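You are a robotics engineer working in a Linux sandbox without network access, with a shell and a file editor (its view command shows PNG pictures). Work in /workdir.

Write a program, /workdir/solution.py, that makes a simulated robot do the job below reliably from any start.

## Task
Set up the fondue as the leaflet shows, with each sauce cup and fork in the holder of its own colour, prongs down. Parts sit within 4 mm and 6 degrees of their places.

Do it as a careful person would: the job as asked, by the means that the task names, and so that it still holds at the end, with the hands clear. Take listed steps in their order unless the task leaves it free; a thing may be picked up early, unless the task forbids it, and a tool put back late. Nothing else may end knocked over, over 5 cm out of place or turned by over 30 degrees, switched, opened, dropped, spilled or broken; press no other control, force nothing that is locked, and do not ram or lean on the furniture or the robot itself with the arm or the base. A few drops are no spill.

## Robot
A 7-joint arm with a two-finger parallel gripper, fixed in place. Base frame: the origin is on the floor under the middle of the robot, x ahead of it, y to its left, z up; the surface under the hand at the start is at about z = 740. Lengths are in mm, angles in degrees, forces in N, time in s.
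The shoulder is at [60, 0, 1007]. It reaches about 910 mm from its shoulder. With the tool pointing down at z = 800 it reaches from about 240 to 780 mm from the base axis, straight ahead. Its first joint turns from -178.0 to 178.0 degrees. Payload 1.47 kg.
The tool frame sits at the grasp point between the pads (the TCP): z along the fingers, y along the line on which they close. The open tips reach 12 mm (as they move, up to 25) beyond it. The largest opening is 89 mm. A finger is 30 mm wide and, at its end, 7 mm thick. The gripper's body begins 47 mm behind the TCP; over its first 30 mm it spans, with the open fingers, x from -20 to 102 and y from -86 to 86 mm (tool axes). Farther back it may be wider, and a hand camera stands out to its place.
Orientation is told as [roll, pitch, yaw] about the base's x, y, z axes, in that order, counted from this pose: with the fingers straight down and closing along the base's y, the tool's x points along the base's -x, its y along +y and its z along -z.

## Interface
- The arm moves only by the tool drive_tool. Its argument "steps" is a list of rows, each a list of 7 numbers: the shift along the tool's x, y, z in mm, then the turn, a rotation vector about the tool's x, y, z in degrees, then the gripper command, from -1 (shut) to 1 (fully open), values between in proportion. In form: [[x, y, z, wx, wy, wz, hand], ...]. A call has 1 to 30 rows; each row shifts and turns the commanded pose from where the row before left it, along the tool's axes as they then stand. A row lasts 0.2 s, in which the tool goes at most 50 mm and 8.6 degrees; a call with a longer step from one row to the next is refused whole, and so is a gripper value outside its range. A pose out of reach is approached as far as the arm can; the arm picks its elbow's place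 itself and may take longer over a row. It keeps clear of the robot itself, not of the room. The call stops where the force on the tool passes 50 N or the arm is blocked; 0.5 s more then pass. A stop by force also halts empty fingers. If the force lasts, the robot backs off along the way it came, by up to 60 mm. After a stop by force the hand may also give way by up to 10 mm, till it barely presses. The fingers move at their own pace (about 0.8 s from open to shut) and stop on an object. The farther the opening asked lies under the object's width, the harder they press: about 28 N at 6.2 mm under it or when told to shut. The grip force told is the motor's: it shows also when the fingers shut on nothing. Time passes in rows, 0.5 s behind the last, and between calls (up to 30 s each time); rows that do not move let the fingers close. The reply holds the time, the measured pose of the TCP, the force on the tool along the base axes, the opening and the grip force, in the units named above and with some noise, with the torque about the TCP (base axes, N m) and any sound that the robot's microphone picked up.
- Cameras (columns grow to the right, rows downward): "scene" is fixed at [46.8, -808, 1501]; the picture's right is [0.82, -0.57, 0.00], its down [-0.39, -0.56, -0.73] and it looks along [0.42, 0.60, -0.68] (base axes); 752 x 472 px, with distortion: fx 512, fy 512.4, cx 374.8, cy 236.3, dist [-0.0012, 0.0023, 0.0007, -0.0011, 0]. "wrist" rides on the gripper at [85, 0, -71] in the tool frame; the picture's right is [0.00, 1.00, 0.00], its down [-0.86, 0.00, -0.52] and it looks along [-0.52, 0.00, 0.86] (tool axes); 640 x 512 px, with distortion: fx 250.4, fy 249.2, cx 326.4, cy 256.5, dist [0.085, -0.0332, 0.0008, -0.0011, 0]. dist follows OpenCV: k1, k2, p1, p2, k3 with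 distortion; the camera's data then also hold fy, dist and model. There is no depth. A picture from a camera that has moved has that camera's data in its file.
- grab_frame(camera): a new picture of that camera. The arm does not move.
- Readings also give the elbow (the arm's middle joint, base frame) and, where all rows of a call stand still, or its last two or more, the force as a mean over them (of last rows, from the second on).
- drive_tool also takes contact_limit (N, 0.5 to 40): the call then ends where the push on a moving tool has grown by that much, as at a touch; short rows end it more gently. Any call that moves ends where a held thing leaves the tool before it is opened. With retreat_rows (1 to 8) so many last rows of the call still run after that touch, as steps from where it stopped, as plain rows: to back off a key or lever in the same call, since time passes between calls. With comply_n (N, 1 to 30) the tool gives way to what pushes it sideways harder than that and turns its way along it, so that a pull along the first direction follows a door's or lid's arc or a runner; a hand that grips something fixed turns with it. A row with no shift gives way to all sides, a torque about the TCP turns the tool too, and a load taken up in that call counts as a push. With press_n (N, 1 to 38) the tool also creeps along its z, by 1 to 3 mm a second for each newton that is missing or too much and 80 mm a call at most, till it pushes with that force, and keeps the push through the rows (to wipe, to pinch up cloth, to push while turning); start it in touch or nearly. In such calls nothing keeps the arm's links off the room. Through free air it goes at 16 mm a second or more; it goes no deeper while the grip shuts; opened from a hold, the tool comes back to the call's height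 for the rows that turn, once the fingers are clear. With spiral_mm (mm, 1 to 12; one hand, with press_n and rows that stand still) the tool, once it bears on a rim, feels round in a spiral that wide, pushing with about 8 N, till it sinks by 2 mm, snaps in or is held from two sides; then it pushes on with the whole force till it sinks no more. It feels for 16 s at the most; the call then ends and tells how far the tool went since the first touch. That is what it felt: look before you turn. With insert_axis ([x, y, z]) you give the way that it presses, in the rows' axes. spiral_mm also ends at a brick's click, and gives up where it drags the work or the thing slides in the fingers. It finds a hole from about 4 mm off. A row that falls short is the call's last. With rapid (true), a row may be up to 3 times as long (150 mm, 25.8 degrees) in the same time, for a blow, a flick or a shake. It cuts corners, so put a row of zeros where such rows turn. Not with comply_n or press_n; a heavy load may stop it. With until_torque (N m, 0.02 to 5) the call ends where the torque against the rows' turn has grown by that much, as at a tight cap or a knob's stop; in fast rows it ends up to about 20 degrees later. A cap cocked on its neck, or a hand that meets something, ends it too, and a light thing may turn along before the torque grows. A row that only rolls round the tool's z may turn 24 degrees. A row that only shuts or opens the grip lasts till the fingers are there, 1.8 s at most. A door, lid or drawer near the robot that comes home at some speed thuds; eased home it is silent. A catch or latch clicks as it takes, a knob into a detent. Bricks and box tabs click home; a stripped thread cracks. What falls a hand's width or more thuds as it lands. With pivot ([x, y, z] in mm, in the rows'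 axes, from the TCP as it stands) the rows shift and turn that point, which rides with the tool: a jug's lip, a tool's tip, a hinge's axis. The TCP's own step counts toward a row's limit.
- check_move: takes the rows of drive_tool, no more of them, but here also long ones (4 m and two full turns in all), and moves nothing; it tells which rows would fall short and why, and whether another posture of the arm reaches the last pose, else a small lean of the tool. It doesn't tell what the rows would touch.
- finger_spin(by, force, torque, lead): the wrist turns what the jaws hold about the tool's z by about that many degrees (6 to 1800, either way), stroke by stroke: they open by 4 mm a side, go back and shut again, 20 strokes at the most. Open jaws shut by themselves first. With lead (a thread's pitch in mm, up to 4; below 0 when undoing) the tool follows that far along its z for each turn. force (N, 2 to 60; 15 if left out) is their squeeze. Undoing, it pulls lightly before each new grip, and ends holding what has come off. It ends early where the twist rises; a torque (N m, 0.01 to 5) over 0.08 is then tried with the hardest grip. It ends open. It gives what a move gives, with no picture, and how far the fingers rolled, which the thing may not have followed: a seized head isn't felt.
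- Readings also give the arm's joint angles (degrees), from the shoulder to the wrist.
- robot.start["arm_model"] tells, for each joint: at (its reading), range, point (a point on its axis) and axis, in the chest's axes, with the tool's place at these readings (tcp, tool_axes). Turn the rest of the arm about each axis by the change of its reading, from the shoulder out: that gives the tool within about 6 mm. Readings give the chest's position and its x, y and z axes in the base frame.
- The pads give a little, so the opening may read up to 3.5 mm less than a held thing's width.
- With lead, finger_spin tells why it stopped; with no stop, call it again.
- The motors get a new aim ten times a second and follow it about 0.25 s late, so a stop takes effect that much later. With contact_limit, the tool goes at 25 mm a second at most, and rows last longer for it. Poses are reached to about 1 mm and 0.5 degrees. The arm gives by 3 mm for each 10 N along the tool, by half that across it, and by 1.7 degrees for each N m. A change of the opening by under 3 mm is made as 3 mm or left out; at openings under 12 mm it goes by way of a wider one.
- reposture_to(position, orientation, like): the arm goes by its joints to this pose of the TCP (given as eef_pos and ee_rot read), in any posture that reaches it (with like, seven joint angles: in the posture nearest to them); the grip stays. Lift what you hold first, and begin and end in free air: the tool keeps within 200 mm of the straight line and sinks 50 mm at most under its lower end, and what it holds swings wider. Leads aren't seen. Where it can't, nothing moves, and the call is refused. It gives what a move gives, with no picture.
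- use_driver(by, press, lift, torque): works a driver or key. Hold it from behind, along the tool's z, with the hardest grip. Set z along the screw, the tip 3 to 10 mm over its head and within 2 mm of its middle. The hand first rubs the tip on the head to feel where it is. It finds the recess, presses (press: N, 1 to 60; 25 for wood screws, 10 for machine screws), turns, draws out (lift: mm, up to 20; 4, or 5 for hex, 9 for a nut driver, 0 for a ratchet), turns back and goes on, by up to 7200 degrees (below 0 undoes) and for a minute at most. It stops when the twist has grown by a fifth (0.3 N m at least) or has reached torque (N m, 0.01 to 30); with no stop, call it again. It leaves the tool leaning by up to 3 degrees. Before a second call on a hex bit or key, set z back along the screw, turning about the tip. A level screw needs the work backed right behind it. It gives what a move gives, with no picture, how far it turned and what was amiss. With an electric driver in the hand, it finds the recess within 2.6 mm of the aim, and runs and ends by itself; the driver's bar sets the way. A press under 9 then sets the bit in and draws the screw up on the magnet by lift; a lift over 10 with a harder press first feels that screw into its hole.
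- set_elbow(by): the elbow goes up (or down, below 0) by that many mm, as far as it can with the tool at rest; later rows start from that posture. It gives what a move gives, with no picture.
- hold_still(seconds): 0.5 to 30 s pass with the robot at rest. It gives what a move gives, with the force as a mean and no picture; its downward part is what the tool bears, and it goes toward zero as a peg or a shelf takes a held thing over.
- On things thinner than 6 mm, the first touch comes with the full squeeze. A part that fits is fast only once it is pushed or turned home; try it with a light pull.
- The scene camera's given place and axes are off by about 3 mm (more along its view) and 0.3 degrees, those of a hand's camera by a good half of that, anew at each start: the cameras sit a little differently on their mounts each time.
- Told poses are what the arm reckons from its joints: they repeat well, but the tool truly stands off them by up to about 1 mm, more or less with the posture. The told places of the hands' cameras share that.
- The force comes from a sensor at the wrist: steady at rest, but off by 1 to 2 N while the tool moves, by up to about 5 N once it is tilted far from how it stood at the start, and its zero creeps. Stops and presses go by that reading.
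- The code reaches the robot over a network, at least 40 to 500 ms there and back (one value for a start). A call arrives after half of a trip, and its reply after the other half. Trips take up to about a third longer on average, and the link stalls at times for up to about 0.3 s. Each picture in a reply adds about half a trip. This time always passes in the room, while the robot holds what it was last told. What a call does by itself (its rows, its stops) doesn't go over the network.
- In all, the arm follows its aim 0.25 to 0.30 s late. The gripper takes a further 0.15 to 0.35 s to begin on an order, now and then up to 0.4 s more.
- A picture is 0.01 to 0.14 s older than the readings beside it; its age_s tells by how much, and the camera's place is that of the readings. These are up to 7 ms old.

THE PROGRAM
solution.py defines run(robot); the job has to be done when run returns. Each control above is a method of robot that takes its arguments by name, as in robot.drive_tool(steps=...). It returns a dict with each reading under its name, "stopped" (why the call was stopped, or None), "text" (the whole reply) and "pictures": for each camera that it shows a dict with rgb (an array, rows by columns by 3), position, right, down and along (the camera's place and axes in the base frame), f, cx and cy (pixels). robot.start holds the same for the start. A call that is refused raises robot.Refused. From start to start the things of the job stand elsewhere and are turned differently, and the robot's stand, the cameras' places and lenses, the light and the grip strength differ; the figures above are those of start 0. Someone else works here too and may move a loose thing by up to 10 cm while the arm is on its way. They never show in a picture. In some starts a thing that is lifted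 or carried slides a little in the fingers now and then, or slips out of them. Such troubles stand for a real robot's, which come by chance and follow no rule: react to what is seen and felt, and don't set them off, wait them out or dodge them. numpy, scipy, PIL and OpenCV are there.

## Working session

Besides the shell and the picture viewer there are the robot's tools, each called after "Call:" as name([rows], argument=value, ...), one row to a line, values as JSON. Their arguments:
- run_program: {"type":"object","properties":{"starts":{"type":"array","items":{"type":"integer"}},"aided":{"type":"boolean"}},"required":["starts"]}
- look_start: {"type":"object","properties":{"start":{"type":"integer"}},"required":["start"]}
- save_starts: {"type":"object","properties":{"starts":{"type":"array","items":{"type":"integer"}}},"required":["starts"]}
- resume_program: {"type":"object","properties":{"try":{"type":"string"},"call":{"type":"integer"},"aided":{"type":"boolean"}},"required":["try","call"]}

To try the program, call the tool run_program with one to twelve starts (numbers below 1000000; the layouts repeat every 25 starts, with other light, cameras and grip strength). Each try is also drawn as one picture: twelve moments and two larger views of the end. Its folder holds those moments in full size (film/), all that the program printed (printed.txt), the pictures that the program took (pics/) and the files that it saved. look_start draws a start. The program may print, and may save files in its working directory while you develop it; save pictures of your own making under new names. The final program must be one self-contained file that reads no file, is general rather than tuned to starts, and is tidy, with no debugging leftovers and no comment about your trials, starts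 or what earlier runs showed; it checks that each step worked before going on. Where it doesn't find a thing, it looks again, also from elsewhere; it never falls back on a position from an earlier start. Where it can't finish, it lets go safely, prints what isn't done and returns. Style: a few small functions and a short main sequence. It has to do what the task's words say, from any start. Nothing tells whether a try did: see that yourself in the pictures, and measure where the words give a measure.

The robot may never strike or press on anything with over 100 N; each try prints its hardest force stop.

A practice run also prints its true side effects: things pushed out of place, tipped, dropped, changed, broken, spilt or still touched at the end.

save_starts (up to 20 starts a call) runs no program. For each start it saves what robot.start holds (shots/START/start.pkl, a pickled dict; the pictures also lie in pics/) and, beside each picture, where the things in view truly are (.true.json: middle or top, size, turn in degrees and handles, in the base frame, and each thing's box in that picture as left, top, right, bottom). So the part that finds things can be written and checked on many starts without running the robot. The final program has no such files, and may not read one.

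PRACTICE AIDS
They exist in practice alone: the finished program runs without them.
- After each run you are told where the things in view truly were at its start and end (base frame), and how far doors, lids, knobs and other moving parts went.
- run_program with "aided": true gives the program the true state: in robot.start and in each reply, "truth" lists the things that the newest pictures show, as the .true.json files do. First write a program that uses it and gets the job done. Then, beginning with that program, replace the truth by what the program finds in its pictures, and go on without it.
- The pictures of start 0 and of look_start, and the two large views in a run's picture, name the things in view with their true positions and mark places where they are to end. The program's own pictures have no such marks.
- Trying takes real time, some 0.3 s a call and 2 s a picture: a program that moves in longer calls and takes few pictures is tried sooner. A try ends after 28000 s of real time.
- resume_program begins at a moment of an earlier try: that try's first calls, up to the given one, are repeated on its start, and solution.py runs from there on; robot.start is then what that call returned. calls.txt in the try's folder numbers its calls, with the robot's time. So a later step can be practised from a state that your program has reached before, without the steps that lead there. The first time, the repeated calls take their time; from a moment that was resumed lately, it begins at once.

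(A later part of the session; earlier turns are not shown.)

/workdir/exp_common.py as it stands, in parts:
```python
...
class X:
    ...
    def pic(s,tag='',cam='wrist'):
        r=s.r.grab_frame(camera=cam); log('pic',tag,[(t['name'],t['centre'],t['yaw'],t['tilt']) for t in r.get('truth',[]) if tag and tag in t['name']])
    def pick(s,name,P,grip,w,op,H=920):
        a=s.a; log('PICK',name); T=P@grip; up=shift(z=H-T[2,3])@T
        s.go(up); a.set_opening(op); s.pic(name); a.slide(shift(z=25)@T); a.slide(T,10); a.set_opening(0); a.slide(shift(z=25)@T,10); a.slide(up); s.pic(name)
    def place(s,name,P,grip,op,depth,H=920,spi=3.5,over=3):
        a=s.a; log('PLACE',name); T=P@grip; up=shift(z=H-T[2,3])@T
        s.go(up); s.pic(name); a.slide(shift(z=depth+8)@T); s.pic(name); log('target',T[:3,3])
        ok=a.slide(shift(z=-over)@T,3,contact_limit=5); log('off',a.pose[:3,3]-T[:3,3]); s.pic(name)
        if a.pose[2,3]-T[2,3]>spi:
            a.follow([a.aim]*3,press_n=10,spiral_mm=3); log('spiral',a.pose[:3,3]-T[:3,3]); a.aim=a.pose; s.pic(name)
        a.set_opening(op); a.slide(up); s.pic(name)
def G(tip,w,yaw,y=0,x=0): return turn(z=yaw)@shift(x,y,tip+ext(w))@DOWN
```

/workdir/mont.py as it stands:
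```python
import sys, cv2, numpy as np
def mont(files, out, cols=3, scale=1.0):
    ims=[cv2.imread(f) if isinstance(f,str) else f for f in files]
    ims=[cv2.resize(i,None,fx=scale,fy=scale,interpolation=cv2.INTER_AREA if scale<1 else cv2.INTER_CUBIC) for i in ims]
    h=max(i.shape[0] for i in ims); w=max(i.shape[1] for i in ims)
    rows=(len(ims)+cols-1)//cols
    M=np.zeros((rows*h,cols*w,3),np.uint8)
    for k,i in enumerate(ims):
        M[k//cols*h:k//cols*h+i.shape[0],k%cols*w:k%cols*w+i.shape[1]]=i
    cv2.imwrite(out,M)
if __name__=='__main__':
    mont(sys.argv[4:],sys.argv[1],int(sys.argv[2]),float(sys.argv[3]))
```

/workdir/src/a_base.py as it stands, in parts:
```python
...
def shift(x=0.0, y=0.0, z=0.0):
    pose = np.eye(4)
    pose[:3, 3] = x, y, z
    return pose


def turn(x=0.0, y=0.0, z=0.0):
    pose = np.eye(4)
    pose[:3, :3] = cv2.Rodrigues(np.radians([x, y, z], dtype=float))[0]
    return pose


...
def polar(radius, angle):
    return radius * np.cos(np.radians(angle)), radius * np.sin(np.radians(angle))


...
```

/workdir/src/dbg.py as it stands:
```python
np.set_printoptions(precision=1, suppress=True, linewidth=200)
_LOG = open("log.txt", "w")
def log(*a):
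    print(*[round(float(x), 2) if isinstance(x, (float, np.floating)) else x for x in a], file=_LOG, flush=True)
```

Call:
resume_program(try="009_start0", call=76, aided=true)

```text
start 0: the program crashed; ended at 232 s after 90 calls; force stops 0; side effects: none; picture: runs/010_start0/film.png
truly, at the start (base frame, mm): soapstone fondue slab middle [506.0, -44.0, 784.0], turned -91.0 degrees; burner cup middle [651.0, 153.0, 749.0], turned 85.0 degrees; fuel tin middle [689.0, 240.0, 756.0], turned -118.0 degrees; burner crown middle [604.0, 240.0, 748.0], turned 52.0 degrees; iron leg middle [671.0, -278.0, 798.0], turned -91.0 degrees; iron leg middle [671.0, -328.0, 798.0], turned -91.0 degrees; iron leg middle [670.0, -378.0, 798.0], turned -91.0 degrees; pot ring middle [315.0, 415.0, 748.0], turned 12.0 degrees; fondue pot middle [414.0, 222.0, 777.0], turned 9.0 degrees; splash guard middle [633.0, 452.0, 756.0], turned -34.0 degrees; green sauce cup middle [366.0, -238.0, 758.0], turned -87.0 degrees; red sauce cup middle [336.0, -362.0, 758.0], turned 55.0 degrees; blue sauce cup middle [487.0, -566.0, 758.0], turned 166.0 degrees; yellow sauce cup middle [382.0, -539.0, 758.0], turned 25.0 degrees; blue fondue fork middle [447.0, -367.0, 762.0], turned 1.0 degrees; yellow fondue fork middle [489.0, -366.0, 762.0], turned 1.0 degrees
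truly, at the end (base frame, mm): soapstone fondue slab middle [507.0, -44.0, 784.0], turned -91.0 degrees; burner cup middle [506.0, -45.0, 767.0], turned 81.0 degrees; fuel tin middle [505.0, -45.0, 778.0], turned -118.0 degrees; burner crown middle [506.0, -44.0, 789.0], turned 51.0 degrees; iron leg middle [571.0, -46.0, 810.0], turned -92.0 degrees; iron leg middle [475.0, 13.0, 810.0], turned -152.0 degrees; iron leg middle [670.0, -378.0, 798.0], turned -91.0 degrees; pot ring middle [315.0, 415.0, 748.0], turned 12.0 degrees; fondue pot middle [414.0, 222.0, 777.0], turned 9.0 degrees; splash guard middle [633.0, 452.0, 756.0], turned -34.0 degrees; green sauce cup middle [583.0, -124.0, 776.0], turned -44.0 degrees; red sauce cup middle [348.0, -444.0, 758.0], turned 54.0 degrees; blue sauce cup middle [587.0, 33.0, 776.0], turned 121.0 degrees; yellow sauce cup middle [427.0, -121.0, 776.0], turned -16.0 degrees; blue fondue fork middle [447.0, -367.0, 762.0], turned 1.0 degrees; yellow fondue fork middle [489.0, -366.0, 762.0], turned 1.0 degrees
Traceback (most recent call last):
  File "solution.py", line 210, in run
    g=G(66,12,180); x.pick('leg',shift(*p,746),g,12,30,H=900); x.place('leg',at(65,ang,0)@turn(z=yaw-180),g,30,22,H=980,spi=8)
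                    ~~~~~~^^^^^^^^^^^^^^^^^^^^^^^^^^^^^^^^^^^
  File "solution.py", line 194, in pick
    s.go(up); a.set_opening(op); s.pic(name); a.slide(shift(z=25)@T); a.slide(T,10); a.set_opening(0); a.slide(shift(z=25)@T,10); a.slide(up); s.pic(name)
    ~~~~^^^^
  File "solution.py", line 189, in go
    a.read(s.r.reposture_to(position=T[:3,3].tolist(),orientation=angles.tolist(),like=q.tolist())); a.aim=T
                                                                                       ^^^^^^^^
AttributeError: 'NoneType' object has no attribute 'tolist'
```

```bash
cd /workdir && grep -v "^   read" runs/010_start0/log.txt | cut -c1-220; grep -A16 "PICK red" runs/010_start0/log.txt | cut -c1-150;  grep -A16 "PLACE leg" runs/010_start0/log.txt | cut -c1-150; python3 mont.py v/a.png 4 0.75 $(ls runs/010_start0/pics/*wrist.png | tail -n +2 | sed -n '1,4p;7,10p;19,26p'); tail -2 runs/010_start0/calls.txt
```

```text
PICK blue s
pic blue s [('blue sauce cup', [487.0, -566.0, 758.0], 166.0, 0)]
pic blue s [('blue sauce cup', [487.0, -566.0, 859.0], 166.0, 0)]
PLACE blue s
pic blue s [('blue sauce cup', [586.0, 33.0, 898.0], 121.0, 0)]
pic blue s [('blue sauce cup', [586.0, 33.0, 791.0], 121.0, 0)]
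target [586.3  33.1 797.7]
off [ 0.3 -0.3 -0.5]
pic blue s [('blue sauce cup', [587.0, 33.0, 776.0], 121.0, 0)]
pic blue s [('blue sauce cup', [587.0, 33.0, 776.0], 121.0, 0)]
PICK red s
pic red s [('red sauce cup', [336.0, -362.0, 758.0], 55.0, 0)]
pic red s [('red sauce cup', [348.0, -444.0, 758.0], 54.0, 0)]
PLACE red s
pic red s [('red sauce cup', [348.0, -444.0, 758.0], 54.0, 0)]
pic red s [('red sauce cup', [348.0, -444.0, 758.0], 54.0, 0)]
target [429.4  35.8 797.7]
off [ 0.1  0.3 -3. ]
pic red s [('red sauce cup', [348.0, -444.0, 758.0], 54.0, 0)]
pic red s [('red sauce cup', [348.0, -444.0, 758.0], 54.0, 0)]
PICK green s
pic green s [('green sauce cup', [366.0, -238.0, 758.0], -87.0, 0)]
pic green s [('green sauce cup', [366.0, -239.0, 858.0], -88.0, 0)]
PLACE green s
pic green s [('green sauce cup', [584.0, -124.0, 898.0], -44.0, 0)]
pic green s [('green sauce cup', [583.0, -124.0, 790.0], -44.0, 0)]
target [ 583.6 -123.8  797.7]
off [-0.4 -0.1  0.8]
pic green s [('green sauce cup', [583.0, -124.0, 776.0], -44.0, 0)]
pic green s [('green sauce cup', [583.0, -124.0, 776.0], -44.0, 0)]
PICK leg
pic leg [('iron leg', [671.0, -278.0, 798.0], -91.0, 0), ('iron leg', [671.0, -328.0, 798.0], -91.0, 0), ('iron leg', [670.0, -378.0, 798.0], -91.0, 0)]
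pic leg [('iron leg', [672.0, -278.0, 860.0], -91.0, 0), ('iron leg', [671.0, -328.0, 798.0], -91.0, 0), ('iron leg', [670.0, -378.0, 798.0], -91.0, 0)]
PLACE leg
pic leg [('iron leg', [573.0, -46.0, 941.0], -92.0, 0), ('iron leg', [671.0, -328.0, 798.0], -91.0, 0), ('iron leg', [670.0, -378.0, 798.0], -91.0, 0)]
pic leg [('iron leg', [573.0, -46.0, 840.0], -92.0, 0), ('iron leg', [671.0, -328.0, 798.0], -91.0, 0), ('iron leg', [670.0, -378.0, 798.0], -91.0, 0)]
target [571.5 -45.1 848.9]
off [ 0.3 -0.7  0.1]
pic leg [('iron leg', [572.0, -46.0, 811.0], -92.0, 1), ('iron leg', [671.0, -328.0, 798.0], -91.0, 0), ('iron leg', [670.0, -378.0, 798.0], -91.0, 0)]
pic leg [('iron leg', [571.0, -46.0, 810.0], -92.0, 0), ('iron leg', [671.0, -328.0, 798.0], -91.0, 0), ('iron leg', [670.0, -378.0, 798.0], -91.0, 0)]
PICK leg
pic leg [('iron leg', [571.0, -46.0, 810.0], -92.0, 0), ('iron leg', [671.0, -328.0, 798.0], -91.0, 0), ('iron leg', [670.0, -378.0, 798.0], -91.0, 0)]
pic leg [('iron leg', [571.0, -46.0, 810.0], -92.0, 0), ('iron leg', [671.0, -329.0, 859.0], -91.0, 0), ('iron leg', [670.0, -378.0, 798.0], -91.0, 0)]
PLACE leg
pic leg [('iron leg', [571.0, -46.0, 810.0], -92.0, 0), ('iron leg', [475.0, 13.0, 940.0], -152.0, 0), ('iron leg', [670.0, -378.0, 798.0], -91.0, 0)]
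pic leg [('iron leg', [571.0, -46.0, 810.0], -92.0, 0), ('iron leg', [475.0, 13.0, 838.0], -152.0, 0), ('iron leg', [670.0, -378.0, 798.0], -91.0, 0)]
target [475.   12.9 848.9]
off [-0.4  0.2  0.3]
pic leg [('iron leg', [571.0, -46.0, 810.0], -92.0, 0), ('iron leg', [475.0, 13.0, 811.0], -152.0, 0), ('iron leg', [670.0, -378.0, 798.0], -91.0, 0)]
pic leg [('iron leg', [571.0, -46.0, 810.0], -92.0, 0), ('iron leg', [475.0, 13.0, 810.0], -152.0, 0), ('iron leg', [670.0, -378.0, 798.0], -91.0, 0)]
PICK leg
PICK red s
   read 140.7 [ 336.1 -362.5  880.1] [0.1 0.2 0.2] [-0.04, 0.02, -0.01] 68.0 0.0 [-43.   4. -10. 128.   1.  48. -54.] 
   read 142.0 [ 336.2 -362.4  880. ] [ 0.1 -0.1  0.1] [0.0, 0.02, 0.0] 78.1 0.1 [-43.   4. -10. 128.   1.  48. -53.] 
pic red s [('red sauce cup', [336.0, -362.0, 758.0], 55.0, 0)]
   read 143.5 [ 336.  -362.6  805.3] [ 0.1 -0.2  0.6] [0.0, 0.01, -0.01] 78.1 0.0 [-43.  12. -10. 131.   4.  36. -55.] 
   read 144.8 [ 335.  -362.1  779.7] [0.  0.2 0.2] [-0.05, 0.01, 0.0] 78.1 0.0 [-43.  16.  -9. 132.   5.  32. -56.] 
   read 146.5 [ 335.7 -361.6  779.9] [ 0.  -0.1  0.5] [0.0, 0.01, -0.01] 0.0 16.5 [-43.  16.  -9. 132.   5.  32. -56.] 
   read 147.9 [ 335.5 -362.3  805.3] [-0.1  0.   0.1] [-0.02, -0.02, -0.01] 0.0 15.7 [-43.  12. -10. 132.   4.  36. -55.] 
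   read 149.0 [ 335.6 -362.4  880.6] [ 0.1 -0.5  0.4] [0.06, 0.02, -0.01] 0.0 15.7 [-42.   4. -11. 128.   1.  48. -54.] 
pic red s [('red sauce cup', [348.0, -444.0, 758.0], 54.0, 0)]
PLACE red s
   read 152.0 [429.4  34.9 920.1] [ 0.2  0.4 -0.3] [-0.07, 0.04, -0.02] 0.0 15.6 [  5. -16.   0. 141.   0.  54. -39.] 
pic red s [('red sauce cup', [348.0, -444.0, 758.0], 54.0, 0)]
   read 153.8 [429.7  34.7 812.6] [0. 0. 0.] [-0.01, 0.0, -0.02] 0.0 16.3 [  5.  -2.   0. 148.   0.  34. -39.] 
pic red s [('red sauce cup', [348.0, -444.0, 758.0], 54.0, 0)]
target [429.4  35.8 797.7]
   read 156.8 [429.5  36.1 794.7] [ 0.  -0.1  0.7] [0.01, 0.02, -0.01] 0.0 15.9 [  5.   1.   0. 149.   0.  30. -38.] 
PLACE leg
   read 198.1 [572.  -45.4 979.7] [ 0.  -0.2 -0.3] [0.01, 0.0, -0.02] 12.0 28.2 [ -8.   8.   4. 105.  -1.  67.  -4.] 
pic leg [('iron leg', [573.0, -46.0, 941.0], -92.0, 0), ('iron leg', [671.0, -328.0, 798.0], -91.0, 0), ('iron leg', [670.0, -378.0, 798.0], -91.0, 0)
   read 199.8 [572.3 -45.7 878.5] [-0.1  0.2 -0.3] [-0.06, -0.01, 0.0] 12.0 27.7 [ -8.  14.   3. 115.  -1.  51.  -3.] 
pic leg [('iron leg', [573.0, -46.0, 840.0], -92.0, 0), ('iron leg', [671.0, -328.0, 798.0], -91.0, 0), ('iron leg', [670.0, -378.0, 798.0], -91.0, 0)
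target [571.5 -45.1 848.9]
   read 203.3 [571.8 -45.8 849. ] [-0.2  0.2  0.3] [-0.04, -0.01, 0.0] 12.0 27.9 [ -5.  17.  -0. 116.   0.  47.  -4.] stopped in row 11: the force on 
off [ 0.3 -0.7  0.1]
pic leg [('iron leg', [572.0, -46.0, 811.0], -92.0, 1), ('iron leg', [671.0, -328.0, 798.0], -91.0, 0), ('iron leg', [670.0, -378.0, 798.0], -91.0, 0)
   read 205.1 [571.9 -45.8 849. ] [-0.3  0.2  0.1] [-0.04, -0.04, 0.0] 30.1 0.0 [ -5.  17.  -0. 116.   0.  47.  -4.] 
   read 206.6 [571.4 -45.  980.3] [-0.3  0.1  0.1] [-0.04, -0.04, -0.03] 30.1 0.1 [ -5.   8.  -0. 106.   0.  67.  -4.] 
pic leg [('iron leg', [571.0, -46.0, 810.0], -92.0, 0), ('iron leg', [671.0, -328.0, 798.0], -91.0, 0), ('iron leg', [670.0, -378.0, 798.0], -91.0, 0)
PICK leg
   read 209.8 [ 671.1 -327.2  901. ] [-0.1  0.3  0.6] [-0.06, -0.01, -0.02] 30.1 0.0 [-28.  53.  -1.  49.   0.  78. -28.] 
   read 211.5 [ 670.4 -328.1  900.5] [0.  0.3 0.3] [-0.07, 0.01, -0.02] 30.1 0.1 [-28.  53.  -1.  49.   0.  78. -28.] 
pic leg [('iron leg', [571.0, -46.0, 810.0], -92.0, 0), ('iron leg', [671.0, -328.0, 798.0], -91.0, 0), ('iron leg', [670.0, -378.0, 798.0], -91.0, 0)
   read 212.8 [ 671.9 -328.7  864.5] [0.3 0.1 1.8] [-0.02, 0.03, -0.03] 30.1 0.1 [-28.  54.  -1.  53.   0.  73. -28.] 
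--
PLACE leg
   read 222.3 [473.9  13.5 977.5] [-0.3  0.1 -0.3] [-0.03, -0.04, -0.03] 12.0 28.0 [  2. -11.  -0. 127.   0.  64.  63.] 
pic leg [('iron leg', [571.0, -46.0, 810.0], -92.0, 0), ('iron leg', [475.0, 13.0, 940.0], -152.0, 0), ('iron leg', [670.0, -378.0, 798.0], -91.0, 0)]
   read 224.0 [474.7  13.  877.3] [ 0.   0.1 -0.4] [-0.04, 0.01, -0.03] 12.0 28.1 [  2.  -3.   0. 136.   0.  47.  62.] 
pic leg [('iron leg', [571.0, -46.0, 810.0], -92.0, 0), ('iron leg', [475.0, 13.0, 838.0], -152.0, 0), ('iron leg', [670.0, -378.0, 798.0], -91.0, 0)]
target [475.   12.9 848.9]
   read 227.4 [474.6  13.1 849.2] [-0.3 -0.2  0.6] [0.02, 0.0, -0.03] 12.0 28.0 [  2.   0.   0. 138.   0.  42.  62.] stopped in row 11: the force on t
off [-0.4  0.2  0.3]
pic leg [('iron leg', [571.0, -46.0, 810.0], -92.0, 0), ('iron leg', [475.0, 13.0, 811.0], -152.0, 0), ('iron leg', [670.0, -378.0, 798.0], -91.0, 0)]
   read 229.8 [474.9  13.  851.3] [-0.2 -0.1  0.5] [0.01, -0.02, -0.02] 30.1 0.1 [  2.  -0.   0. 138.   0.  42.  62.] 
   read 231.3 [475.   12.6 981.4] [-0.3  0.4  0.3] [-0.08, -0.02, -0.03] 30.1 0.0 [  2. -11.   0. 126.   0.  65.  63.] 
pic leg [('iron leg', [571.0, -46.0, 810.0], -92.0, 0), ('iron leg', [475.0, 13.0, 810.0], -152.0, 0), ('iron leg', [670.0, -378.0, 798.0], -91.0, 0)]
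PICK leg
165 231.3 s drive_tool
166 231.5 s grab_frame
```

View /workdir/v/a.png

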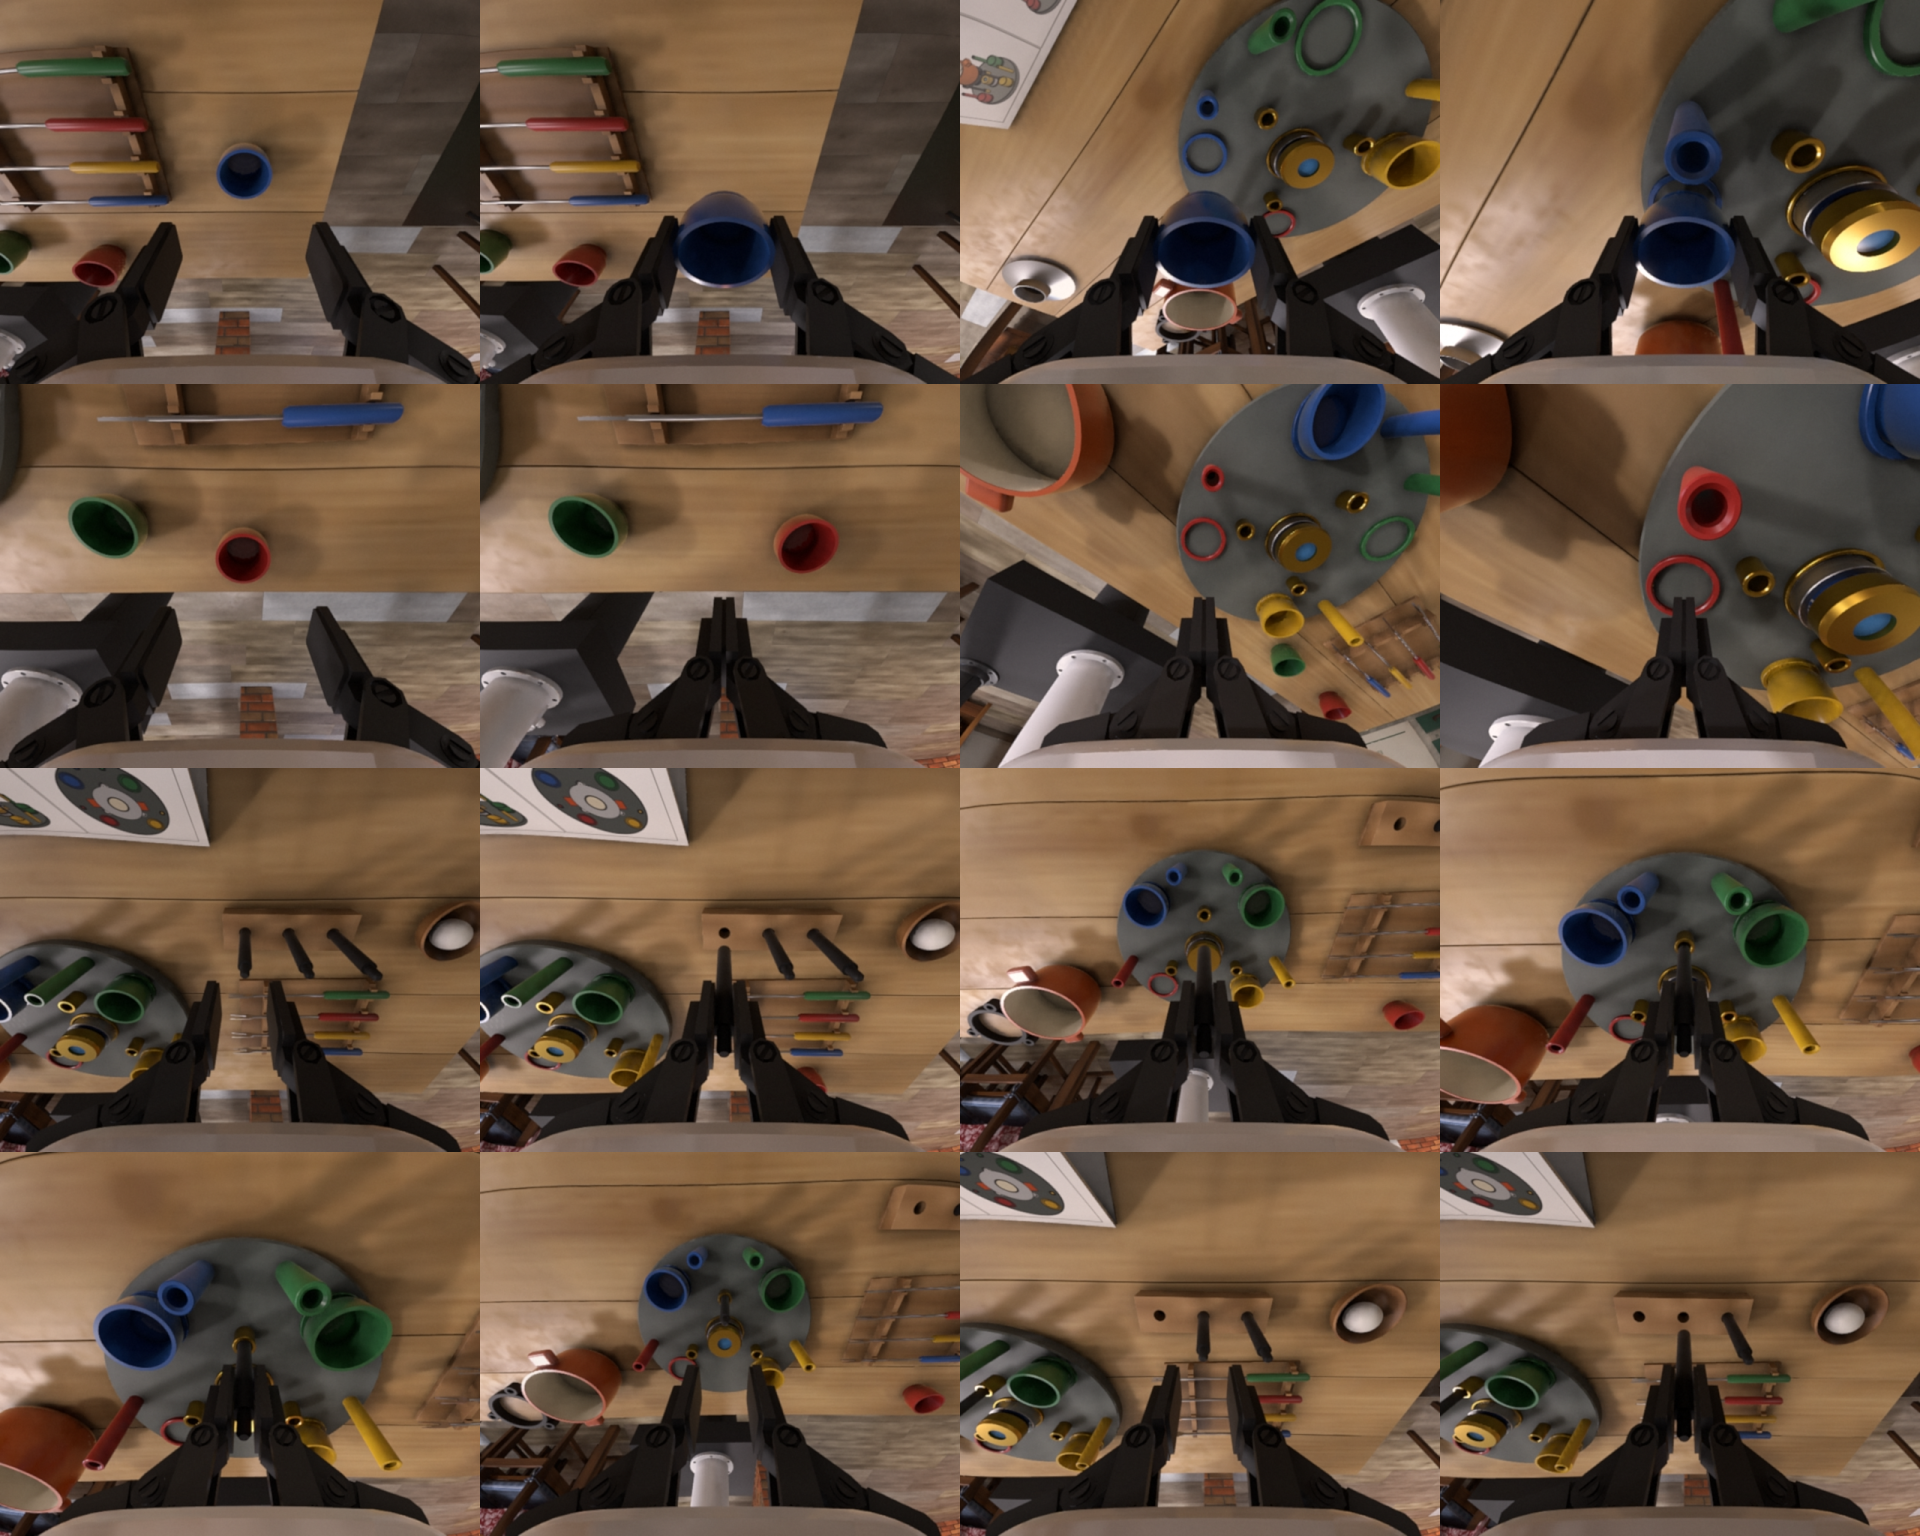

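```bash
cd /workdir
sed -i 's/^def G(tip,w,yaw,y=0,x=0).*/def G(tip,w,yaw,y=0,x=0,pitch=0): return turn(z=yaw)@shift(x,y,tip)@turn(y=pitch)@shift(z=ext(w))@DOWN/' exp_common.py
cat > body.py <<'EOF'
def run(robot):
    x=X(robot); a=x.a; a.grip=a.opening/44.5-1
    S=shift(506.5,-44,758)@turn(z=-1)
    def at(r,ang,z=0): return S@shift(*polar(r,ang),z)
    for n,p,ang,yaw in (('red s',(348,-444),135,225),):
        g=G(18,55,180); x.pick(n,shift(*p,740),g,55,78,H=880); x.place(n,at(111,ang)@turn(z=yaw-180),g,68,7)
    for p,ang,yaw in (((670,-378),-120,240),):
        g=G(66,12,180,pitch=20); x.pick('leg',shift(*p,746),g,12,30,H=900); x.place('leg',at(65,ang,0)@turn(z=yaw-180),g,30,22,H=980,spi=8)
    # ring: eyelet direction 102; grip at the wall 180 from an eyelet
    P=shift(317,405.5,740)@turn(z=102); g=G(3,9,90,y=51.5)
    x.pick('ring',P,g,9,40,H=900); x.place('ring',S@turn(z=120)@shift(z=91),g,30,16,H=980,spi=6)
    P=shift(414,222,740)@turn(z=9); g=G(44,4,180,y=59)
    x.pick('fondue pot',P,g,4,40,H=1020); x.place('fondue pot',S@turn(z=90)@shift(z=100),g,30,20,H=1020,spi=100,over=10)
    P=shift(633,452,740); g=G(22,55,200,pitch=15)
    x.pick('guard',P,g,55,80,H=880); x.place('guard',S@shift(z=168),g,75,20,H=1040,spi=100,over=10)
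    x.pic('',cam='scene')
EOF
cat src/a_base.py src/dbg.py src/c_arm.py exp_common.py body.py > solution.py
```

```text
(no output)
```

Call:
resume_program(try="010_start0", call=166, aided=true)

```text
start 0: the program ran to its end; ended at 366 s after 93 calls; force stops 0; side effects: none; picture: runs/011_start0/film.png
truly, at the start (base frame, mm): soapstone fondue slab middle [506.0, -44.0, 784.0], turned -91.0 degrees; burner cup middle [651.0, 153.0, 749.0], turned 85.0 degrees; fuel tin middle [689.0, 240.0, 756.0], turned -118.0 degrees; burner crown middle [604.0, 240.0, 748.0], turned 52.0 degrees; iron leg middle [671.0, -278.0, 798.0], turned -91.0 degrees; iron leg middle [671.0, -328.0, 798.0], turned -91.0 degrees; iron leg middle [670.0, -378.0, 798.0], turned -91.0 degrees; pot ring middle [315.0, 415.0, 748.0], turned 12.0 degrees; fondue pot middle [414.0, 222.0, 777.0], turned 9.0 degrees; splash guard middle [633.0, 452.0, 756.0], turned -34.0 degrees; green sauce cup middle [366.0, -238.0, 758.0], turned -87.0 degrees; red sauce cup middle [336.0, -362.0, 758.0], turned 55.0 degrees; blue sauce cup middle [487.0, -566.0, 758.0], turned 166.0 degrees; yellow sauce cup middle [382.0, -539.0, 758.0], turned 25.0 degrees; blue fondue fork middle [447.0, -367.0, 762.0], turned 1.0 degrees; yellow fondue fork middle [489.0, -366.0, 762.0], turned 1.0 degrees
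truly, at the end (base frame, mm): soapstone fondue slab middle [507.0, -45.0, 784.0], turned -91.0 degrees; burner cup middle [506.0, -45.0, 767.0], turned 81.0 degrees; burner crown middle [506.0, -44.0, 789.0], turned 51.0 degrees; iron leg middle [571.0, -46.0, 811.0], turned -90.0 degrees; iron leg middle [475.0, 13.0, 811.0], turned -153.0 degrees; iron leg middle [472.0, -100.0, 810.0], turned -29.0 degrees; pot ring middle [501.0, -35.0, 858.0], turned 28.0 degrees; fondue pot middle [508.0, -44.0, 897.0], turned 89.0 degrees; splash guard middle [506.0, -45.0, 947.0], turned -36.0 degrees; green sauce cup middle [377.0, -320.0, 758.0], turned -88.0 degrees; red sauce cup middle [430.0, 35.0, 776.0], turned 103.0 degrees; blue sauce cup middle [484.0, -483.0, 770.0], turned -170.0 degrees; yellow sauce cup middle [427.0, -121.0, 776.0], turned -16.0 degrees; blue fondue fork middle [447.0, -367.0, 762.0], turned 1.0 degrees; yellow fondue fork middle [489.0, -366.0, 762.0], turned 1.0 degrees; red fondue fork middle [531.0, -365.0, 762.0], turned 1.0 degrees
```

```bash
cd /workdir && sed -n '/PICK leg/,$p' runs/011_start0/log.txt | sed 's/stopped in row/STOP/' | cut -c1-170; python3 mont.py v/a.png 4 0.75 $(ls runs/011_start0/pics/*.png | tail -19 | sed -n '1,5p;7,11p;13,16p;18,19p'); tail -2 runs/011_start0/calls.txt
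```

```text
PICK leg
   read 257.6 [ 661.4 -378.4  899.9] [-0.1 -0.1  0.4] [0.0, 0.02, 0.0] 68.0 0.1 [-36.  40.   2.  77.  14.  48. -43.] 
   read 259.1 [ 661.  -378.1  900.7] [-0.2  0.   0.3] [-0.02, -0.02, -0.02] 30.1 0.0 [-36.  40.   2.  78.  14.  47. -43.] 
pic leg [('iron leg', [572.0, -46.0, 810.0], -92.0, 0), ('iron leg', [475.0, 13.0, 810.0], -154.0, 0), ('iron leg', [670.0, -378.0, 798.0], -91.0, 0)]
   read 261.2 [ 661.8 -378.5  861.9] [-0.1  0.   0.1] [-0.01, 0.0, -0.02] 30.1 0.1 [-36.  42.   2.  79.  15.  42. -45.] 
   read 263.3 [ 661.3 -378.2  835.8] [-0.1 -0.1  0.6] [-0.01, 0.03, -0.01] 30.1 0.0 [-37.  44.   3.  81.  15.  40. -45.] 
   read 264.8 [ 661.5 -378.2  835. ] [-0.2  0.3  0.2] [-0.05, 0.0, -0.03] 12.0 28.5 [-37.  44.   3.  80.  15.  40. -45.] 
   read 266.1 [ 660.9 -377.7  860.7] [-0.6 -0.1 -0.5] [0.0, -0.06, -0.02] 12.0 28.0 [-36.  42.   2.  80.  15.  42. -45.] 
   read 267.2 [ 661.6 -377.9  900.8] [-0.2 -0.1 -0.2] [-0.01, -0.01, -0.03] 12.0 28.2 [-36.  40.   2.  78.  14.  47. -43.] 
pic leg [('iron leg', [572.0, -46.0, 810.0], -92.0, 0), ('iron leg', [475.0, 13.0, 810.0], -154.0, 0), ('iron leg', [670.0, -378.0, 863.0], -91.0, 0)]
PLACE leg
   read 269.6 [ 468.5 -106.7  979.5] [ 0.  -0.1 -0.7] [-0.02, 0.02, -0.02] 12.0 27.9 [-26. -12.   1. 129.  23.  62. -94.] 
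pic leg [('iron leg', [572.0, -46.0, 810.0], -92.0, 0), ('iron leg', [475.0, 13.0, 810.0], -154.0, 0), ('iron leg', [473.0, -100.0, 943.0], -32.0, 0)]
   read 271.3 [ 468.5 -107.5  877.5] [ 0.   0.1 -0.3] [-0.06, 0.02, -0.04] 12.0 27.5 [ -24.   -3.    1.  138.   28.   46. -102.] 
pic leg [('iron leg', [572.0, -46.0, 810.0], -92.0, 0), ('iron leg', [475.0, 13.0, 810.0], -154.0, 0), ('iron leg', [473.0, -101.0, 841.0], -32.0, 0)]
target [ 468.6 -107.   847.4]
   read 274.8 [ 468.9 -107.1  847. ] [-0.8  0.   0.5] [-0.02, -0.01, -0.03] 12.0 27.6 [ -23.    1.    1.  139.   31.   41. -105.] STOP 11: the force on the tool changed b
off [ 0.3 -0.1 -0.4]
pic leg [('iron leg', [572.0, -46.0, 810.0], -92.0, 0), ('iron leg', [475.0, 13.0, 810.0], -154.0, 0), ('iron leg', [473.0, -100.0, 811.0], -32.0, 0)]
   read 276.5 [ 468.9 -107.2  847. ] [-0.2 -0.3  0.4] [0.02, -0.02, -0.02] 30.1 0.2 [ -23.    1.    1.  139.   31.   41. -105.] 
   read 278.0 [ 467.8 -106.9  979.8] [-0.3  0.   0.6] [-0.04, -0.01, -0.03] 30.1 0.1 [-24. -12.   0. 130.  23.  62. -94.] 
pic leg [('iron leg', [572.0, -46.0, 810.0], -92.0, 0), ('iron leg', [475.0, 13.0, 810.0], -154.0, 0), ('iron leg', [473.0, -100.0, 810.0], -32.0, 0)]
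PICK ring
   read 281.8 [327.2 355.5 900. ] [-0.3 -0.2  0.6] [0.02, -0.02, -0.02] 30.1 0.2 [ 35.   0.  18. 129.  -0.  51.  41.] 
   read 283.2 [327.7 355.3 900.1] [-0.2  0.   0.5] [-0.02, -0.03, -0.02] 40.0 0.1 [ 35.   0.  18. 129.  -0.  51.  41.] 
pic ring [('pot ring', [315.0, 415.0, 748.0], 12.0, 0)]
   read 284.8 [328.  355.4 793.5] [-0.1  0.3  1. ] [-0.05, -0.01, -0.02] 40.0 0.0 [ 36.  13.  17. 134.  -7.  34.  46.] 
   read 286.1 [327.3 355.1 767.8] [-0.2 -0.4  0.4] [0.05, -0.04, -0.02] 40.0 0.1 [ 37.  17.  16. 134.  -9.  30.  48.] 
   read 287.7 [327.3 355.3 767.9] [-0.5  0.   0.4] [0.01, -0.06, 0.01] 10.4 27.8 [ 37.  17.  16. 134.  -9.  30.  48.] 
   read 289.1 [327.9 355.1 793. ] [-0.1  0.2 -2.7] [-0.19, -0.03, -0.02] 10.4 27.7 [ 36.  13.  17. 134.  -7.  34.  46.] 
   read 290.5 [327.8 354.8 900.4] [-0.2 -0.3 -2.7] [-0.12, -0.06, -0.02] 10.4 27.3 [ 34.   0.  19. 128.  -0.  52.  41.] 
pic ring [('pot ring', [316.0, 414.0, 880.0], 12.0, 1)]
PLACE ring
   read 293.5 [531.5 -89.3 979.7] [-0.2 -0.2 -2.9] [-0.12, -0.11, -0.01] 10.4 28.1 [  1.   1. -12. 113.   1.  65. -40.] 
pic ring [('pot ring', [503.0, -37.0, 953.0], 29.0, 2)]
   read 295.0 [531.3 -89.5 901.4] [-0.2 -0.1 -2.7] [-0.13, -0.1, 0.0] 10.4 28.6 [  0.   6. -12. 121.   2.  53. -41.] 
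pic ring [('pot ring', [503.0, -38.0, 874.0], 29.0, 2)]
target [531.5 -89.  876.8]
   read 297.7 [531.6 -88.4 883. ] [-0.3 -0.6 -1.5] [0.01, -0.09, -0.02] 10.4 28.4 [  0.   8. -11. 122.   2.  50. -42.] STOP 8: the force on the tool changed by as much as
off [0.1 0.6 6.2]
pic ring [('pot ring', [503.0, -36.0, 858.0], 29.0, 0)]
   read 315.4 [534.8 -88.9 882.7] [-2.3  1.1  5.1] [0.01, 0.05, 0.06] 10.4 27.9 [ -0.   8. -11. 122.   2.  50. -41.] 
spiral [3.3 0.1 5.9]
pic ring [('pot ring', [506.0, -36.0, 859.0], 29.0, 0)]
   read 317.8 [534.3 -89.4 883. ] [0.  0.3 0.3] [-0.07, 0.0, -0.03] 30.1 0.1 [ -0.   8. -11. 122.   2.  50. -41.] 
   read 319.3 [531.5 -88.6 975.9] [-0.4  0.   0.3] [-0.01, -0.06, -0.03] 30.1 0.1 [  0.   2. -11. 114.  -0.  65. -40.] 
pic ring [('pot ring', [502.0, -36.0, 858.0], 28.0, 0)]
PICK fondue pot
   read 321.6 [ 422.6  163.7 1020.5] [-0.1 -0.3 -0.2] [0.04, -0.02, -0.01] 30.1 0.0 [ 25. -16.  -1. 124.   0.  71.  15.] 
   read 323.0 [ 423.4  163.2 1019.9] [-0.2 -0.1  0.6] [-0.01, -0.03, -0.01] 40.0 0.1 [ 25. -15.  -1. 124.  -0.  71.  15.] 
pic fondue pot [('fondue pot', [414.0, 222.0, 777.0], 9.0, 0)]
   read 325.0 [422.8 163.  834. ] [ 0.  -0.2  0.1] [0.0, 0.0, -0.02] 40.0 0.1 [ 24.  -1.   0. 142.   0.  38.  15.] 
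   read 326.4 [423.2 163.6 808.9] [-0.3 -0.1  0.5] [0.01, -0.05, -0.01] 40.0 0.2 [ 24.   3.   0. 143.   0.  34.  15.] 
   read 328.1 [423.2 163.8 808.8] [-0.4  0.6  0.3] [0.04, -0.01, -0.06] 6.7 27.8 [ 24.   3.   0. 143.   0.  34.  15.] 
   read 329.6 [422.6 163.7 833.7] [ 0.1  0.2 -4.4] [-0.28, -0.03, -0.02] 6.7 27.9 [ 24.  -1.   0. 142.  -0.  38.  15.] 
   read 331.4 [ 423.1  163.8 1019.5] [ 0.1 -0.1 -3.9] [-0.24, -0.03, -0.02] 6.7 28.0 [ 23. -15.   1. 124.   0.  71.  15.] 
pic fondue pot [('fondue pot', [414.0, 221.0, 987.0], 9.0, 2)]
PLACE fondue pot
   read 334.8 [ 565.6  -45.8 1020. ] [-0.3  0.1 -4.2] [-0.02, -0.3, 0.0] 6.4 28.0 [ -6.   6.   0. 102.   0.  73. -94.] 
pic fondue pot [('fondue pot', [508.0, -44.0, 983.0], 89.0, 2)]
   read 336.2 [566.3 -44.9 954.9] [-0.4 -0.2 -4.2] [0.01, -0.28, -0.02] 6.4 27.7 [ -6.   8.   0. 109.   0.  63. -94.] 
pic fondue pot [('fondue pot', [509.0, -44.0, 918.0], 89.0, 2)]
target [565.5 -45.  926.5]
   read 339.4 [565.9 -45.3 932.2] [-0.1  0.2 -1.1] [-0.01, -0.01, -0.02] 6.4 27.7 [ -6.  10.   0. 111.   0.  60. -94.] STOP 11: the force on the tool changed by as much a
off [ 0.4 -0.3  5.7]
pic fondue pot [('fondue pot', [508.0, -45.0, 897.0], 89.0, 0)]
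   read 341.0 [565.7 -45.3 932.4] [0.  0.1 0.5] [-0.04, -0.02, 0.0] 30.4 0.1 [ -6.   9.   0. 112.  -0.  59. -94.] 
   read 342.4 [ 564.3  -44.  1020. ] [-0.2  0.1  0.1] [-0.04, -0.03, -0.01] 30.4 0.0 [ -6.   5.   1. 102.  -0.  72. -93.] 
pic fondue pot [('fondue pot', [508.0, -44.0, 897.0], 89.0, 0)]
PICK guard
   read 346.0 [627.8 450.9 880.1] [-0.2 -0.1  0.4] [0.0, -0.01, 0.0] 30.4 0.1 [41. 46. -2. 68. -5. 52. 22.] 
   read 347.8 [628.1 450.5 880.4] [-0.1 -0.1  0.4] [-0.01, 0.0, 0.0] 80.0 0.0 [41. 46. -2. 68. -5. 52. 22.] 
pic guard [('splash guard', [633.0, 452.0, 756.0], -34.0, 0)]
   read 349.4 [627.3 450.2 808.7] [0.1 0.  0.4] [-0.03, 0.02, -0.01] 80.0 0.0 [41. 51. -2. 72. -5. 43. 23.] 
   read 350.7 [627.8 449.8 783. ] [-0.4 -0.2  0.6] [0.01, -0.04, -0.02] 80.0 0.0 [41. 54. -2. 72. -6. 41. 23.] 
   read 352.8 [627.9 449.8 783.3] [-0.3 -0.3  0.4] [0.04, -0.04, -0.03] 55.2 28.2 [41. 54. -2. 72. -6. 41. 23.] 
   read 354.1 [627.6 450.1 807.8] [-0.5  0.4 -0.6] [-0.08, -0.07, -0.03] 55.2 27.4 [41. 51. -2. 72. -5. 43. 23.] 
   read 355.3 [627.5 449.5 880.7] [-0.4  0.  -0.9] [-0.01, -0.05, -0.02] 55.2 27.6 [40. 46. -1. 69. -5. 51. 22.] 
pic guard [('splash guard', [633.0, 451.0, 853.0], -34.0, 0)]
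PLACE guard
   read 357.9 [ 501.3  -46.5 1040.2] [-0.2 -0.1 -0.5] [-0.01, -0.01, -0.02] 55.2 27.0 [ -7. -17.  -2. 126.   8.  58. -31.] 
pic guard [('splash guard', [507.0, -45.0, 1013.0], -35.0, 0)]
   read 359.3 [501.4 -45.7 997. ] [-0.8 -0.3  0.2] [0.01, -0.08, -0.02] 55.2 27.8 [ -7. -16.  -2. 132.   8.  50. -32.] 
pic guard [('splash guard', [507.0, -45.0, 970.0], -35.0, 0)]
target [501.2 -45.8 969. ]
   read 362.4 [501.7 -46.4 974.7] [-0.5  0.   0.9] [-0.02, -0.02, -0.01] 55.2 27.5 [ -7. -14.  -2. 135.   9.  47. -33.] STOP 11: the force on the tool changed by as much 
off [ 0.5 -0.6  5.7]
pic guard [('splash guard', [506.0, -45.0, 947.0], -36.0, 2)]
   read 364.2 [500.7 -45.8 974.4] [-0.6  0.1  0.5] [-0.05, -0.07, -0.03] 74.4 0.1 [ -7. -14.  -2. 135.   9.  47. -33.] 
   read 365.4 [ 499.6  -45.4 1040.1] [-0.3 -0.2  0.4] [0.01, -0.04, -0.01] 74.4 0.1 [ -7. -18.  -2. 127.   7.  57. -31.] 
pic guard [('splash guard', [506.0, -45.0, 947.0], -36.0, 2)]
pic  []
258 365.6 s grab_frame
259 365.9 s grab_frame
```

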